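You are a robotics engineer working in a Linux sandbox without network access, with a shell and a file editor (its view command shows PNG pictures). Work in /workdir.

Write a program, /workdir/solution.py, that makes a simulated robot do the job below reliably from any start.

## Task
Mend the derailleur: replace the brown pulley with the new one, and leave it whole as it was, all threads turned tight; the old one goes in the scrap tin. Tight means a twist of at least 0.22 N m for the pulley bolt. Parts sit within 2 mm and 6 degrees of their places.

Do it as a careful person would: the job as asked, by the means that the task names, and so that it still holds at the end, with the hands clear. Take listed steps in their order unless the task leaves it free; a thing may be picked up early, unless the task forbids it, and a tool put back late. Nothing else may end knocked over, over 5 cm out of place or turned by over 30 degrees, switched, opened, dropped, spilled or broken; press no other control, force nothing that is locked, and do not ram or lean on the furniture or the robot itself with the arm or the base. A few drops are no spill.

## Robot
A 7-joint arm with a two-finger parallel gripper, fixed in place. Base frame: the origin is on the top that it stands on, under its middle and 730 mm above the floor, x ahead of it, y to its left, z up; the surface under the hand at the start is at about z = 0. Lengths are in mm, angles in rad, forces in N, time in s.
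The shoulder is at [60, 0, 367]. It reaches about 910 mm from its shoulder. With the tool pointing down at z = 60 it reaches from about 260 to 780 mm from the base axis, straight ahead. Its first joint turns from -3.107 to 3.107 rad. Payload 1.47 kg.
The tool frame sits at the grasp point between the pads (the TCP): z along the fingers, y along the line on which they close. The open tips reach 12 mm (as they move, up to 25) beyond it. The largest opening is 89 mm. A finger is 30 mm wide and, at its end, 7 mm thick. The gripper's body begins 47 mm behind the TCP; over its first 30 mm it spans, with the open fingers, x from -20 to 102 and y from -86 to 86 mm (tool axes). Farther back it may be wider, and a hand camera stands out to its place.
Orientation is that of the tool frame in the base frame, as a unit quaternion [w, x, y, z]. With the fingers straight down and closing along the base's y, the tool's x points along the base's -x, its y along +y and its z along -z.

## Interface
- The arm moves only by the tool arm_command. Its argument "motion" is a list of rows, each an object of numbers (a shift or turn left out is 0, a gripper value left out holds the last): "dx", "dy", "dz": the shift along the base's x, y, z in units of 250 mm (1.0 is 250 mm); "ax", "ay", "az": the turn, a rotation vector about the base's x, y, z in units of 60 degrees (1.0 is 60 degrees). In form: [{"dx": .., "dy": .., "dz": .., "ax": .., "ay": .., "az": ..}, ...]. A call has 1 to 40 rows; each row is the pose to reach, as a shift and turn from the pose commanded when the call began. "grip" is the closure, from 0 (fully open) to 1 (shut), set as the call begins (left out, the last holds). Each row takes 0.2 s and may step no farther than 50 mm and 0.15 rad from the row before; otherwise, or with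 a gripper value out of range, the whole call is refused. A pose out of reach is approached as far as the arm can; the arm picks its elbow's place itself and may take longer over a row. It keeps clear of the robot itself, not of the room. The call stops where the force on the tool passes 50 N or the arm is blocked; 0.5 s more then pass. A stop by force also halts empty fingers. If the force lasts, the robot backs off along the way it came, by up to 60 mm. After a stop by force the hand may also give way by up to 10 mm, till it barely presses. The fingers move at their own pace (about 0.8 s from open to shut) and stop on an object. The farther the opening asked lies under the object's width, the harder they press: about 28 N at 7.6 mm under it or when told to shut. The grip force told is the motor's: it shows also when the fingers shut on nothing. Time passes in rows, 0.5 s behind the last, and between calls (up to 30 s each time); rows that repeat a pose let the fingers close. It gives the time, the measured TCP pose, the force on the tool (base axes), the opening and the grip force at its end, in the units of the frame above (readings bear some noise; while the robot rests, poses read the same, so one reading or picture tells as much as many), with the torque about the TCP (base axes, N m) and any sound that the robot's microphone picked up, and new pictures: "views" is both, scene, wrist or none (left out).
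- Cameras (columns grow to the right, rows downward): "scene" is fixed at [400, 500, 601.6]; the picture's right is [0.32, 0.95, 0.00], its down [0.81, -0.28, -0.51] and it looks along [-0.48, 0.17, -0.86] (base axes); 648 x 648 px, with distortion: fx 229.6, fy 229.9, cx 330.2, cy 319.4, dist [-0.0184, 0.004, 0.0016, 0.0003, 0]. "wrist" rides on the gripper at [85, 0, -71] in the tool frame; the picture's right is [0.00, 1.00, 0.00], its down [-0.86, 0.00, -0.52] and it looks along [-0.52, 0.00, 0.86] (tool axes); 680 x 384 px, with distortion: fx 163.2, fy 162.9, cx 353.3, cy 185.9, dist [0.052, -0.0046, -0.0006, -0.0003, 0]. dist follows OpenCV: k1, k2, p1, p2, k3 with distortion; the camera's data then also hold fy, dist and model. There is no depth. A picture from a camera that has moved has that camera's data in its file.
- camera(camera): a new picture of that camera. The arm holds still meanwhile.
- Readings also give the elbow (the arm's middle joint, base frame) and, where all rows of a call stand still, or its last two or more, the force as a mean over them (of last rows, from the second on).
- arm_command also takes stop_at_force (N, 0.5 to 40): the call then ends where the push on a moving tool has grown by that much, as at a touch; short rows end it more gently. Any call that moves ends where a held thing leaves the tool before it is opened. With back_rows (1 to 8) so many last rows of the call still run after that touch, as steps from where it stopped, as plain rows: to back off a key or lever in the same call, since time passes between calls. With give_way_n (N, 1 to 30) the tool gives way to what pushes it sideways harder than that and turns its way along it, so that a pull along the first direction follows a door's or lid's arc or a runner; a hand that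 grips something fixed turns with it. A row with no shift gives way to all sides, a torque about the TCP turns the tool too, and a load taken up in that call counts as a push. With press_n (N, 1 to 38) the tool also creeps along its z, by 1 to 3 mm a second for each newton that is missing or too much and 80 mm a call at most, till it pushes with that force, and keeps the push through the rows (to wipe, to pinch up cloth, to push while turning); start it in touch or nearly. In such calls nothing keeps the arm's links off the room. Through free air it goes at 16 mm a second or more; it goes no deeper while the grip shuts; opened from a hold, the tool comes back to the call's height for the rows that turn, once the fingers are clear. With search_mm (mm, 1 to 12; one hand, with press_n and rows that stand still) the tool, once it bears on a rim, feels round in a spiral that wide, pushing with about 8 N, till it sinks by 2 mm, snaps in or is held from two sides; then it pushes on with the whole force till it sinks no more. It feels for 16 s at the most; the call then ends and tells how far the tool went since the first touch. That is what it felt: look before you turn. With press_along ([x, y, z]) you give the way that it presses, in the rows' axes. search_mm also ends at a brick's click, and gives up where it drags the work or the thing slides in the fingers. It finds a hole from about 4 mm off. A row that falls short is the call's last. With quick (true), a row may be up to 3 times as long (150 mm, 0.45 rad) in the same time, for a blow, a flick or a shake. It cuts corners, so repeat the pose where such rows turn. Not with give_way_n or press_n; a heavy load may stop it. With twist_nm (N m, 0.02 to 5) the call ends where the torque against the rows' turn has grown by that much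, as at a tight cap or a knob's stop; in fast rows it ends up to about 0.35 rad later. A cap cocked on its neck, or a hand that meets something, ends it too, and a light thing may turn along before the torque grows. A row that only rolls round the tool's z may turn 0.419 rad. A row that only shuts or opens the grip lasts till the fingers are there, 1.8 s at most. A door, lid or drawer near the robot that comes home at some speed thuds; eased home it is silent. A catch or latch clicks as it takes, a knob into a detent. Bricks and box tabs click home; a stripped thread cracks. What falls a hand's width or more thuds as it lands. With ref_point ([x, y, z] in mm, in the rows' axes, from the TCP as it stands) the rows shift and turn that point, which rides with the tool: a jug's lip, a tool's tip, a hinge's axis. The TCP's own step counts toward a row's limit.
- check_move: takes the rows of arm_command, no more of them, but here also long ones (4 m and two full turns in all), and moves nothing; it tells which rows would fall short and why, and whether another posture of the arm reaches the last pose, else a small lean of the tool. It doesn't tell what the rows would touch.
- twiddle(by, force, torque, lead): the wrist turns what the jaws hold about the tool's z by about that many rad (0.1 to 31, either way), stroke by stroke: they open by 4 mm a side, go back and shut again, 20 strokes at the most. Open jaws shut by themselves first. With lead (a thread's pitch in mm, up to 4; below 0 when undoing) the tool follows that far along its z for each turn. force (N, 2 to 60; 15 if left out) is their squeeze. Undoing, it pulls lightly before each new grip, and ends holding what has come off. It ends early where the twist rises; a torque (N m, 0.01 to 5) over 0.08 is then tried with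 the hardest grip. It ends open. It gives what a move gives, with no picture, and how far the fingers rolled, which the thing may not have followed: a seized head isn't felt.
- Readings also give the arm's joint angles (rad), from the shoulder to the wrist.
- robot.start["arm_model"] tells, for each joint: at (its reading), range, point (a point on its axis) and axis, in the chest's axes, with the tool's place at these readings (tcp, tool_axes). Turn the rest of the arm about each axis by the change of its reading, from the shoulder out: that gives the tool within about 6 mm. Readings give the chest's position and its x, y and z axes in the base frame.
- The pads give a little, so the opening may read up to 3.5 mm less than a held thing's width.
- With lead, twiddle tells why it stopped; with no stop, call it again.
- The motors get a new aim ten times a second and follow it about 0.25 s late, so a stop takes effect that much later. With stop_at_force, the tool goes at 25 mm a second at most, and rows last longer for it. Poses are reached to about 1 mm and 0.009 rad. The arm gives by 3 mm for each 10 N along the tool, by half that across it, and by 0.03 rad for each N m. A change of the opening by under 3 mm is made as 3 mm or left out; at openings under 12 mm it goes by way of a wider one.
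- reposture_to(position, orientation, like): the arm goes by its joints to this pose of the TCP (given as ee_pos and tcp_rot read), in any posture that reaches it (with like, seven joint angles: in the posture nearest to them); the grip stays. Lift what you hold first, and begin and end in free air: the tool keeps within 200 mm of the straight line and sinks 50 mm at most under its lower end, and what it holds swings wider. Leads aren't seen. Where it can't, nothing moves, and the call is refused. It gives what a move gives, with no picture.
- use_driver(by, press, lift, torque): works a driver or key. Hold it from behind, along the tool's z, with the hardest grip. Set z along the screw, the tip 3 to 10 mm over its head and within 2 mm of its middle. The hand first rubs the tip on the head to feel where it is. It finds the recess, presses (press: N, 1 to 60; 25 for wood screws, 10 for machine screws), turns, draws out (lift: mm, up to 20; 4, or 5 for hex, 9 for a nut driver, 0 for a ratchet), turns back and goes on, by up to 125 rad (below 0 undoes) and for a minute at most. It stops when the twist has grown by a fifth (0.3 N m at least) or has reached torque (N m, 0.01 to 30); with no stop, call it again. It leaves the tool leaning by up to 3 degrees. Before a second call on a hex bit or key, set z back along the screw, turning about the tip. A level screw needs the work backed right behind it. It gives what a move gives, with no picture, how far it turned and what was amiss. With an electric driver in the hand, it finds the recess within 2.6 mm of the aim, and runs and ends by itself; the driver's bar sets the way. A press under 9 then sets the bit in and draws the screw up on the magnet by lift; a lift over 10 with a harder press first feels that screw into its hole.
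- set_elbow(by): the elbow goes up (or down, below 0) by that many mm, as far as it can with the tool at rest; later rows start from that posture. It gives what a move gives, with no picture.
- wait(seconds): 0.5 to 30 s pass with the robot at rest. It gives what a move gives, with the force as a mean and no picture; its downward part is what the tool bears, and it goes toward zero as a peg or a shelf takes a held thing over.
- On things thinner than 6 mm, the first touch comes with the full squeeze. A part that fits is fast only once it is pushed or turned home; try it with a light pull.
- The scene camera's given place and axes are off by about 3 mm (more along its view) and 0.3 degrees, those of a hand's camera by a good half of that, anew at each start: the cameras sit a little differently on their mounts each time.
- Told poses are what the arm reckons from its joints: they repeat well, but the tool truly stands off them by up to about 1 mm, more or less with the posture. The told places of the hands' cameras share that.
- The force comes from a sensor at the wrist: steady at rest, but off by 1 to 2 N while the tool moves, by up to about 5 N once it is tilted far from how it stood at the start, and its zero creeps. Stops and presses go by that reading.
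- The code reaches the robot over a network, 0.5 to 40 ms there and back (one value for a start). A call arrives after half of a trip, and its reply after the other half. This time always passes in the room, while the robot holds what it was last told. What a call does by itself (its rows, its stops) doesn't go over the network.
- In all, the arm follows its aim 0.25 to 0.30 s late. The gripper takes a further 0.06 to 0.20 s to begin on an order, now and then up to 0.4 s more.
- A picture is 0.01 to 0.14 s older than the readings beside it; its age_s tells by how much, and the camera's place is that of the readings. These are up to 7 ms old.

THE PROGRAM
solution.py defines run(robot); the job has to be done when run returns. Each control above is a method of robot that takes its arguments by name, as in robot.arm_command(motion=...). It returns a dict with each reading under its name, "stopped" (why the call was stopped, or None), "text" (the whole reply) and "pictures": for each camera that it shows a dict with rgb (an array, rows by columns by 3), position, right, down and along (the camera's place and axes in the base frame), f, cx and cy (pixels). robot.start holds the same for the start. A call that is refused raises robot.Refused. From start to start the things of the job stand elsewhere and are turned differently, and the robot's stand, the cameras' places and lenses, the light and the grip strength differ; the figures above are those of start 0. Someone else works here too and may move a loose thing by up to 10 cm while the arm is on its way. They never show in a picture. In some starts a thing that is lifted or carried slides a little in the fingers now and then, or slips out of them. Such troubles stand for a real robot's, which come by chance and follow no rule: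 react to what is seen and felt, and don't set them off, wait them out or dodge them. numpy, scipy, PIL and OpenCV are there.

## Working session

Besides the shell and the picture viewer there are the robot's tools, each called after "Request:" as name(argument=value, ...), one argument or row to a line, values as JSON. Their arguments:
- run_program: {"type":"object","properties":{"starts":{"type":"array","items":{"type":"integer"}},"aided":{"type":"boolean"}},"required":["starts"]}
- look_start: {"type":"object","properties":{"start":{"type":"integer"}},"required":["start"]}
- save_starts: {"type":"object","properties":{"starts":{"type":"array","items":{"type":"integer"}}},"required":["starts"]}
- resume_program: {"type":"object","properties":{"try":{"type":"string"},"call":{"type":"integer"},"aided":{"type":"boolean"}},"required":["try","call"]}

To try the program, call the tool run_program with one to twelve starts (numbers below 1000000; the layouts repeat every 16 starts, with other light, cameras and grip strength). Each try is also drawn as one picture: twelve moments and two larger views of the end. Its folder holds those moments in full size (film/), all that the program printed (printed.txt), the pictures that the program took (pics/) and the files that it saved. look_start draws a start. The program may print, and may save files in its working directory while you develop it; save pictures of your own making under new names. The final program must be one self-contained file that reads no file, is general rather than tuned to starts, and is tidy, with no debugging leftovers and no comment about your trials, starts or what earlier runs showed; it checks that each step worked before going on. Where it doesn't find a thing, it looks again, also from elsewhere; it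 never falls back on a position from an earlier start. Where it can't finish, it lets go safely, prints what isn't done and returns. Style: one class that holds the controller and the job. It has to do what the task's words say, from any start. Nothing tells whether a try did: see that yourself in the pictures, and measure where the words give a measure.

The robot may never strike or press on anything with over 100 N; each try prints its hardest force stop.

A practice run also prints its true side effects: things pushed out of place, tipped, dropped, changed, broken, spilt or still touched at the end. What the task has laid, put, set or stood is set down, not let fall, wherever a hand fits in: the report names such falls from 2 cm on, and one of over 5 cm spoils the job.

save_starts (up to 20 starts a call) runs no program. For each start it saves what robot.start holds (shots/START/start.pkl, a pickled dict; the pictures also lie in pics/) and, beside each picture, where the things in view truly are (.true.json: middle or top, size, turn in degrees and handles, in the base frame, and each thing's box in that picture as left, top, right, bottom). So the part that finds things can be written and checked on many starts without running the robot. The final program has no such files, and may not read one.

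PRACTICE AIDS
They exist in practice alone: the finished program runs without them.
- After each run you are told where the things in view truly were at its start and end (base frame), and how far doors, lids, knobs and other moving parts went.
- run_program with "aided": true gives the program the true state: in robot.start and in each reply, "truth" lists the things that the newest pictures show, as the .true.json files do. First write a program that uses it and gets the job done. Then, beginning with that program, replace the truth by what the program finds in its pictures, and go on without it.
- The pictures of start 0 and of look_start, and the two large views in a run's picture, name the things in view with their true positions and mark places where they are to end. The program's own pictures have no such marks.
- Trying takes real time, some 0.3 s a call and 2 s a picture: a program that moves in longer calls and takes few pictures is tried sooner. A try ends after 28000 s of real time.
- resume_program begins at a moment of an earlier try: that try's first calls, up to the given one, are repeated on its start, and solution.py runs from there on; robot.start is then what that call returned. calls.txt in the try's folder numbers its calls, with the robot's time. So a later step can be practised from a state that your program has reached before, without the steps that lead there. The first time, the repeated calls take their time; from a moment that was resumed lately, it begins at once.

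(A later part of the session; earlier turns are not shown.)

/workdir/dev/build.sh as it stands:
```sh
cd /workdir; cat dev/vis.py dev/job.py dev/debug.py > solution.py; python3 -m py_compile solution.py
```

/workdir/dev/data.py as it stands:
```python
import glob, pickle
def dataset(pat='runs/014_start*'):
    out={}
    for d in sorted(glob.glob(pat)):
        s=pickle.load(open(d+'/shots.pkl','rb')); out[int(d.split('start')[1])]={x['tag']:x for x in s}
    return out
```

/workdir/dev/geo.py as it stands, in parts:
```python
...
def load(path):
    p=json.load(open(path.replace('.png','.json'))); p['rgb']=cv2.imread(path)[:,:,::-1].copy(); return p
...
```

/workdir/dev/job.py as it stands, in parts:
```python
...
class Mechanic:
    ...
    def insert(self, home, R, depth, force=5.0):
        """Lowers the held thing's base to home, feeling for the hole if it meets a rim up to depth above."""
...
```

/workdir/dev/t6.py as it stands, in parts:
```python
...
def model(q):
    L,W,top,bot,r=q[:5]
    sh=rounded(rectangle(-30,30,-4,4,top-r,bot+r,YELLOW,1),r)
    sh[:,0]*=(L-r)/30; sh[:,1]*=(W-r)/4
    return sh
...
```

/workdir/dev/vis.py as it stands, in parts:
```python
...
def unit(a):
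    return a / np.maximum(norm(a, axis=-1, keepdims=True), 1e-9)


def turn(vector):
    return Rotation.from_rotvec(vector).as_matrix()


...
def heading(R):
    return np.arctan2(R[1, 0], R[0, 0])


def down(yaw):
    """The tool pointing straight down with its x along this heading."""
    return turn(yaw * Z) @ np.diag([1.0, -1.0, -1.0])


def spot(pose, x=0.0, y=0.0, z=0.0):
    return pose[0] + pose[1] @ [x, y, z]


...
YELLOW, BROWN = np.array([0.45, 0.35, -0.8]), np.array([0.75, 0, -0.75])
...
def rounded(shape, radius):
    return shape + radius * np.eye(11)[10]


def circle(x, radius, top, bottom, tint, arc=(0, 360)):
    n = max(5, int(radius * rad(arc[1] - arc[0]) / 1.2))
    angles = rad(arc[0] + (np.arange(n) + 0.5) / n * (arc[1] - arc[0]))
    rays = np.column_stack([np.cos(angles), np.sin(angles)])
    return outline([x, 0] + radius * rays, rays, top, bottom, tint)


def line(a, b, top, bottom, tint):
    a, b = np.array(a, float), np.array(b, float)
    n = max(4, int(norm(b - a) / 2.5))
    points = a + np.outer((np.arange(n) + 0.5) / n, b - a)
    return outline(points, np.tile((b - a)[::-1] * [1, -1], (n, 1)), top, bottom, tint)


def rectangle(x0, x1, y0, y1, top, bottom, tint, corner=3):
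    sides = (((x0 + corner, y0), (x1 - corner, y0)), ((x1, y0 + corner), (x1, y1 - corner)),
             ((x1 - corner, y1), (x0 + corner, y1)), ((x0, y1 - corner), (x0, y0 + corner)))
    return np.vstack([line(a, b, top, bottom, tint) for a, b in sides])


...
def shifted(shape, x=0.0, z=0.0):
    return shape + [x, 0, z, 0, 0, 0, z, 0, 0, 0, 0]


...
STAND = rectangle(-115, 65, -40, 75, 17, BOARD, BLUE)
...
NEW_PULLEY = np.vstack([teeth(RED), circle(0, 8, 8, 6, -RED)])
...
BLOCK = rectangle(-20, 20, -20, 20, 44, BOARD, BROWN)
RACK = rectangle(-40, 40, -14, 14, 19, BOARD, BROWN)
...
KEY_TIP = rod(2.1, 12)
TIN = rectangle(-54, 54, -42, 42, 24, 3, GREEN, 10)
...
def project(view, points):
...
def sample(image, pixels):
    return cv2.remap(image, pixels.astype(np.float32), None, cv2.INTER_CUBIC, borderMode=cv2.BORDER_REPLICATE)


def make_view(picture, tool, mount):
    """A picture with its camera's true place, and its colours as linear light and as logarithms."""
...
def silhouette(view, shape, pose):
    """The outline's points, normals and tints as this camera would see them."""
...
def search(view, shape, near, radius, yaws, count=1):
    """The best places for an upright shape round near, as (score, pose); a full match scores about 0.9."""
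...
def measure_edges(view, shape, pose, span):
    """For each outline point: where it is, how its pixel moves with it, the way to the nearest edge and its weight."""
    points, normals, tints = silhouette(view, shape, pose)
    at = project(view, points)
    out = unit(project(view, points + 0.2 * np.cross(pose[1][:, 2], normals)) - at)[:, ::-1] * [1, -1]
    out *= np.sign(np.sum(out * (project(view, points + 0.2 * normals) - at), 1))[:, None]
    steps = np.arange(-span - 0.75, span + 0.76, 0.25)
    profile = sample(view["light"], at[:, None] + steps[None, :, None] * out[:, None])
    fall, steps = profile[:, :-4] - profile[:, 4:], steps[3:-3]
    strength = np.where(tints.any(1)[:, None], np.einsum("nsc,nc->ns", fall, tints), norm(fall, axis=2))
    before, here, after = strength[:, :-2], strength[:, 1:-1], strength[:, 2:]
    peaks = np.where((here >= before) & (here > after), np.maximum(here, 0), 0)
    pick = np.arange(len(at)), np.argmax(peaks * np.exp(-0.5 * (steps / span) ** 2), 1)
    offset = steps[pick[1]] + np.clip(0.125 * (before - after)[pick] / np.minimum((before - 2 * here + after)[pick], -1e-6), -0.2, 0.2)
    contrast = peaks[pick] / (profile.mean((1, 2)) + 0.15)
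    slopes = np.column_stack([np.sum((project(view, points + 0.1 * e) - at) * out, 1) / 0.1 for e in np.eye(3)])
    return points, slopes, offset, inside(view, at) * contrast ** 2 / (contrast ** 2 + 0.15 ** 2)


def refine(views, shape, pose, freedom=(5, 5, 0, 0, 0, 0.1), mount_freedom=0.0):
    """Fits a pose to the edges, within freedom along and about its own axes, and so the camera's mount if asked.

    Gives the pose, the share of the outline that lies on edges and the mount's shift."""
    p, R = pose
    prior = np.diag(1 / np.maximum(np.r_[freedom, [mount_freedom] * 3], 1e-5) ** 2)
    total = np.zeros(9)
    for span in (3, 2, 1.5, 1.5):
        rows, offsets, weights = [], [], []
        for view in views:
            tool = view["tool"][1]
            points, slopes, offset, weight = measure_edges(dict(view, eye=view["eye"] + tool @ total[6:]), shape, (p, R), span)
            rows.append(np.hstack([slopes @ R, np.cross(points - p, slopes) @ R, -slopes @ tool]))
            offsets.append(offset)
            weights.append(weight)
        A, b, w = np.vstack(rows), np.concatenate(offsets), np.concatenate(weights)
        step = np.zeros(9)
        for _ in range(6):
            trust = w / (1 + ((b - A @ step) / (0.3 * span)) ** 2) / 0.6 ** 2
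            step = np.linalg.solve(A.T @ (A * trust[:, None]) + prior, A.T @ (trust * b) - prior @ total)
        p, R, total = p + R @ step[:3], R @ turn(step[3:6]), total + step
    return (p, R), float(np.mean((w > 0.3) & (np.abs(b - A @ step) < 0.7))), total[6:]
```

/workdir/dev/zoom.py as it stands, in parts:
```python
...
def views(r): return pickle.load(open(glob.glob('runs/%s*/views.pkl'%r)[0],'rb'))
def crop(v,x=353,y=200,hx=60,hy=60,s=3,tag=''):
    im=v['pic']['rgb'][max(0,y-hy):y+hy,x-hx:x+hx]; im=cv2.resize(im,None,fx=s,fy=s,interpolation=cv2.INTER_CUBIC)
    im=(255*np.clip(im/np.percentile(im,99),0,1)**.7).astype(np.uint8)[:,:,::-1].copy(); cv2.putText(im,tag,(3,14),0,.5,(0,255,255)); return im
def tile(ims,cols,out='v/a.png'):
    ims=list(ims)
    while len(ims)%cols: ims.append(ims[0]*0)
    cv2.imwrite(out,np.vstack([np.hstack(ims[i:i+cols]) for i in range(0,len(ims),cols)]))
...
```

```bash
cd /workdir; cat > dev/t7.py <<'E'
import sys,time,pickle,glob; sys.path.insert(0,'dev')
from vis import *; from zoom import *
np.set_printoptions(precision=2,suppress=True,linewidth=250)
W=views('015')
def H(L=34,top=90,bot=72,r=4): return rounded(rectangle(r-L,L-r,r-8,8-r,top-r,bot+r,YELLOW,0.5),r)
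def draw(v,sh,pose,x=353,y=215,hx=35,hy=70,s=5,tag=''):
    im=crop({'pic':v},x,y,hx,hy,s,tag)
    for q in project(v,silhouette(v,sh,pose)[0]): cv2.circle(im,(int((q[0]-x+hx+.5)*s),int((q[1]-y+hy+.5)*s)),1,(0,0,255),-1)
    return im
ims=[]
for i,z0 in zip((9,10,11,12),(89,95,100,106)):
    w=W[i]; v=make_view(w['pic'],w['tool'],w['mount']); p,R=w['tool']
    for sh in (H(),H(r=5),H(bot=73),H(L=33.6,top=90.7,bot=72.6,r=4.9)):
        pose=(p+z0*R[:,2],R@down(0))
        for k in range(3):
            c=(spot(pose,z=81),pose[1]); c,share,_=refine([v],shifted(sh,z=-81),c,(3,1,5,0.003,0.05,0.02)); pose=(spot(c,z=-81),c[1])
        tip,sh2,_=refine([v],KEY_TIP,search(v,KEY_TIP,pose[0],5,[heading(pose[1])])[0][1],(3,3,0,0,0,0))
        print(i,share,'centre',(c[0]-p)@R,'tip',(pose[0]-p)@R,'tip seen',(tip[0]-p)@R)
    ims.append(draw(v,np.vstack([sh,KEY_TIP]),pose))
tile(ims,4)
E
python3 dev/t7.py
```

```text
9 0.6481481481481481 centre [-0.74 -0.25  7.48] tip [-2.65 -0.24 88.46] tip seen [-0.13  0.83 88.46]
9 0.6730769230769231 centre [ 0.33 -0.31  8.11] tip [ 4.59 -0.35 89.  ] tip seen [-0.38  0.83 88.98]
9 0.6481481481481481 centre [-0.19 -0.29  8.43] tip [ 1.17 -0.3  89.42] tip seen [-0.6   0.84 89.41]
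9 0.6538461538461539 centre [ 0.61 -0.31  8.74] tip [ 4.4  -0.34 89.65] tip seen [-0.73  0.85 89.63]
10 0.5185185185185185 centre [-0.76 -0.36 13.4 ] tip [-4.33 -0.34 94.32] tip seen [-0.45 -0.17 94.31]
10 0.5384615384615384 centre [ 0.12 -0.37 12.47] tip [-3.63 -0.34 93.38] tip seen [ 0.01 -0.19 93.37]
10 0.5 centre [-0.21 -0.35 13.2 ] tip [-4.24 -0.33 94.1 ] tip seen [-0.37 -0.2  94.09]
10 0.5192307692307693 centre [ 0.33 -0.38 13.09] tip [-4.35 -0.36 93.96] tip seen [-0.3  -0.19 93.95]
11 0.5555555555555556 centre [ 0.97  0.25 16.78] tip [-1.12  0.25 97.76] tip seen [ 3.84  0.52 97.76]
11 0.46153846153846156 centre [ 1.79  0.21 17.05] tip [ 3.91  0.22 98.02] tip seen [ 3.71  0.53 98.02]
11 0.5185185185185185 centre [ 1.4   0.24 17.63] tip [ 1.97  0.24 98.63] tip seen [ 3.45  0.51 98.63]
11 0.46153846153846156 centre [ 2.05  0.22 17.68] tip [ 3.57  0.22 98.67] tip seen [ 3.43  0.51 98.67]
12 0.4444444444444444 centre [ 1.8   0.02 23.41] tip [  3.48   0.02 104.39] tip seen [  3.89  -0.67 104.39]
12 0.5192307692307693 centre [ 2.57 -0.   23.02] tip [  5.82  -0.   103.95] tip seen [  4.08  -0.64 103.96]
12 0.48148148148148145 centre [ 2.51 -0.02 23.4 ] tip [  5.73  -0.02 104.34] tip seen [  3.89  -0.68 104.34]
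12 0.4807692307692308 centre [ 2.78  0.03 23.71] tip [  5.11   0.02 104.68] tip seen [  3.73  -0.65 104.68]
```

View /workdir/v/a.png

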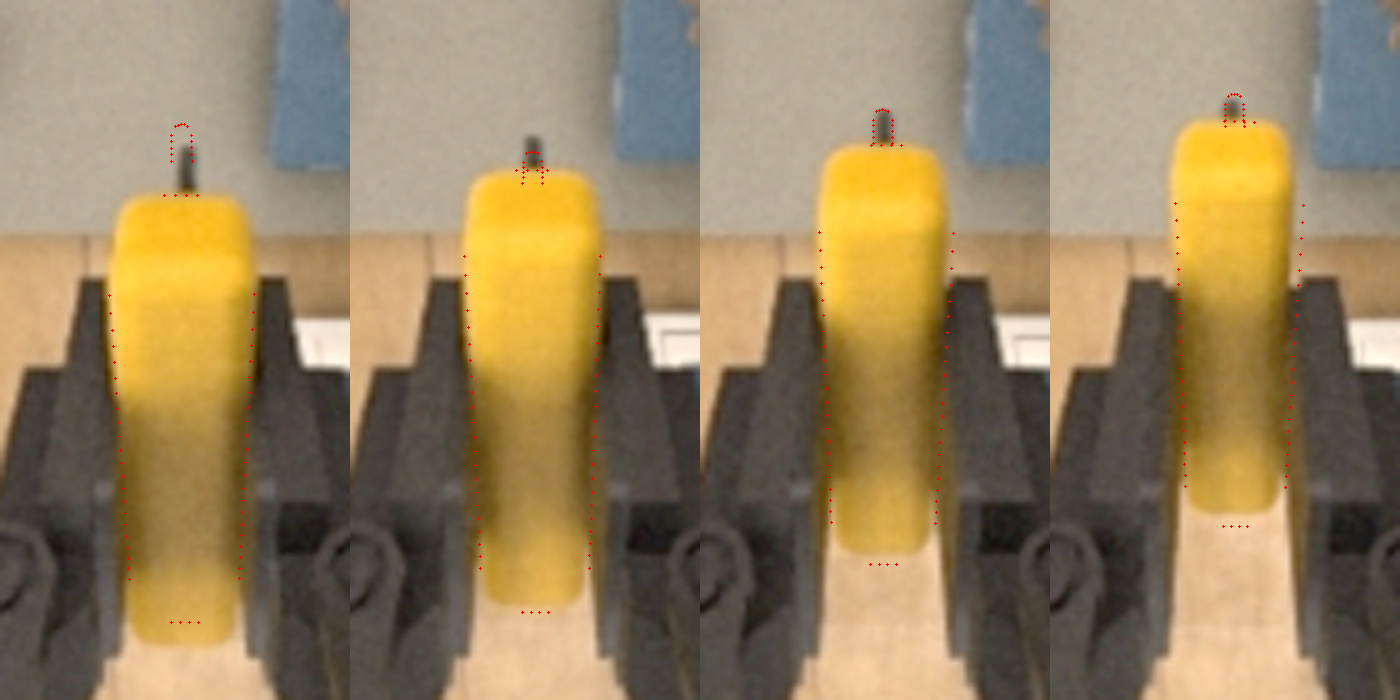

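```bash
cd /workdir; python3 - <<'E'
s=open('dev/vis.py').read()
s=s.replace('''    profile = sample(view["light"], at[:, None]''','''    coarse = span > 2
    profile = sample(view["log" if coarse else "light"], at[:, None]''')
s=s.replace("contrast = peaks[pick] / (profile.mean((1, 2)) + 0.15)","contrast = peaks[pick] * (3 if coarse else 1 / (profile.mean((1, 2)) + 0.15))")
s=s.replace("freedom=(5, 5, 0, 0, 0, 0.1), mount_freedom=0.0):","freedom=(5, 5, 0, 0, 0, 0.1), spans=(3,), mount_freedom=0.0):")
s=s.replace("for span in (3, 2, 1.5, 1.5):","for span in (*spans, 2, 1.5, 1.5):")
open('dev/vis.py','w').write(s)
E
cat > dev/t8.py <<'E'
import sys,time,pickle; sys.path.insert(0,'dev')
from data import *; from vis import *
from scipy.optimize import least_squares
D=dataset(); cal=pickle.load(open('dev/cal2.pkl','rb'))
np.set_printoptions(precision=2,suppress=True,linewidth=250)
VV={(s,t):make_view(D[s][t]['pic'],(D[s][t]['pos'],D[s][t]['rot']),cal[s][1][:3]) for s in D for t in D[s]}
def fit(name,model,q,tags):
    V=[(VV[s,t],cal[s][0]) for s in D for t in tags]; q=np.array(q,float)
    for span in (3,2,1.5):
        M=[measure_edges(v,model(q),ref,span) for v,ref in V]
        def res(x):
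            m=model(x)
            return np.concatenate([np.sqrt(w)*(np.sum((silhouette(v,m,ref)[0]-P)*sl,1)-o) for (v,ref),(P,sl,o,w) in zip(V,M)])
        r=least_squares(res,q,loss='cauchy',f_scale=0.4,max_nfev=8); q=r.x
    print(name,q,np.median(abs(r.fun[r.fun!=0])))
def box(base):
    lo,hi=base[:,:2].min(0),base[:,:2].max(0)
    def m(q):
        s=base.copy(); s[:,0]=q[0]+(s[:,0]-lo[0])/(hi[0]-lo[0])*(q[1]-q[0]); s[:,1]=q[2]+(s[:,1]-lo[1])/(hi[1]-lo[1])*(q[3]-q[2]); s[:,2]=q[4]; s[:,6]=q[5]; return s
    return m
fit('stand',box(STAND),[-115,65,-40,75,17,9],['obl45','obl135','obl-45','top45','mid','top135','top-45'])
fit('rack',box(RACK),[-20,60,-154,-126,19,9],['rack45','obl135','top135','top-45','obl-45'])
fit('block',box(BLOCK),[180,220,10,50,44,9],['key135','obl45','top45','mid','top-45'])
fit('tin',box(TIN),[-274,-166,-122,-38,33,12],['survey','mid','obl45','rack45'])
def pul(q):
    s=NEW_PULLEY.copy(); t=np.arange(len(s))<55
    s[t,:2]*=q[2]; s[~t,:2]*=q[3]; s[t,2]=q[4]; s[t,6]=q[5]; s[~t,2]=q[6]; s[~t,6]=q[7]; s[:,:2]+=q[:2]; return s
fit('pulley',pul,[170,-100,1,1,25,21,27,25],['rack45','obl45','key135','mid'])
E
python3 dev/t8.py
cat > dev/t7.py <<'E'
import sys,time,pickle,glob; sys.path.insert(0,'dev')
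from vis import *; from zoom import *
np.set_printoptions(precision=2,suppress=True,linewidth=250)
W=views('015')
def H(L=34,top=90,bot=72,r=4):
    a,b,t,o=L-r,8-r,top-r,bot+r
    return rounded(np.vstack([line((a,-b),(a,b),t,o,YELLOW),line((-a,b),(-a,-b),t,o,YELLOW)]*2+[line((16,-b),(a,-b),t,o,YELLOW),line((a,b),(16,b),t,o,YELLOW)]),r)
for i in (9,10,11,12):
    w=W[i]; v=make_view(w['pic'],w['tool'],w['mount']); p,R=w['tool']
    for sh in (H(),H(r=3),H(r=5),H(bot=73),H(L=33.6,top=90.7,bot=72.6,r=4.9)):
        pose=(p+95*R[:,2],R@down(0))
        c=(spot(pose,z=81),pose[1]); c,share,_=refine([v],shifted(sh,z=-81),c,(4,1,10,0,0,0),(30,12,5)); pose=(spot(c,z=-81),c[1])
        sc,tip=search(v,KEY_TIP,pose[0],7,[heading(pose[1])])[0]
        c=c[0],turn(np.cross(unit(pose[0]-c[0]),unit(tip[0]-c[0])))@c[1]
        c,share,_=refine([v],shifted(np.vstack([sh,KEY_TIP]),z=-81),c,(4,1,10,0.02,0.1,0.005))
        print(i,'%.2f %.2f'%(share,sc),'centre',(c[0]-p)@R,'tip',(spot(c,z=-81)-p)@R)
E
python3 dev/t7.py
```

```text
stand [-114.81   65.15  -39.8    74.92   19.39   15.41] 0.22671321619665225
rack [ -19.22   59.59 -152.94 -126.85   19.58   12.41] 0.32011733740719683
block [180.68 221.42   9.84  49.95  43.17  13.02] 0.30132031540014875
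tin [-273.56 -164.24 -122.77  -37.97   33.94   13.8 ] 0.2761818804588235
pulley [ 170.29 -100.      1.01    0.99   24.4    24.27   26.57   23.92] 0.3676585945537054
9 0.80 0.98 centre [-0.58 -0.42  7.73] tip [-0.26  0.91 88.71]
9 0.81 0.98 centre [-1.66 -0.4   8.9 ] tip [-0.87  0.92 89.88]
9 0.80 0.98 centre [ 0.42 -0.44  6.69] tip [ 0.29  0.9  87.68]
9 0.80 0.98 centre [-0.01 -0.43  7.63] tip [-0.22  0.92 88.62]
9 0.80 0.99 centre [ 0.74 -0.42  7.18] tip [ 0.03  0.9  88.17]
10 0.78 0.96 centre [ 0.22 -0.54 12.39] tip [-0.09 -0.15 93.39]
10 0.84 0.96 centre [-0.81 -0.53 13.59] tip [-0.69 -0.13 94.59]
10 0.78 0.96 centre [ 1.34 -0.5  10.98] tip [ 0.6  -0.13 91.97]
10 0.76 0.96 centre [ 1.   -0.49 11.82] tip [ 0.22 -0.15 92.81]
10 0.78 0.96 centre [ 1.62 -0.5  11.56] tip [ 0.3  -0.13 92.55]
11 0.73 0.97 centre [ 0.81  0.19 18.22] tip [ 3.26  0.57 99.18]
11 0.67 0.97 centre [-2.49 -0.14 24.05] tip [  0.59   0.66 104.99]
11 0.68 0.97 centre [-0.95 -0.28 22.47] tip [  1.28   0.65 103.43]
11 0.71 0.97 centre [-1.26 -0.27 23.32] tip [  0.89   0.65 104.29]
11 0.68 0.97 centre [-0.47 -0.21 22.69] tip [  1.16   0.66 103.67]
12 0.59 0.81 centre [ 2.15 -0.28 22.78] tip [  4.17  -0.7  103.75]
12 0.58 0.80 centre [ 2.05 -0.19 22.22] tip [  4.48  -0.7  103.18]
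12 0.59 0.82 centre [ 2.62 -0.35 22.48] tip [  4.35  -0.65 103.46]
12 0.61 0.81 centre [ 1.82 -0.4  24.41] tip [  3.44  -0.64 105.39]
12 0.61 0.83 centre [ 2.9  -0.36 23.12] tip [  3.96  -0.69 104.11]
```

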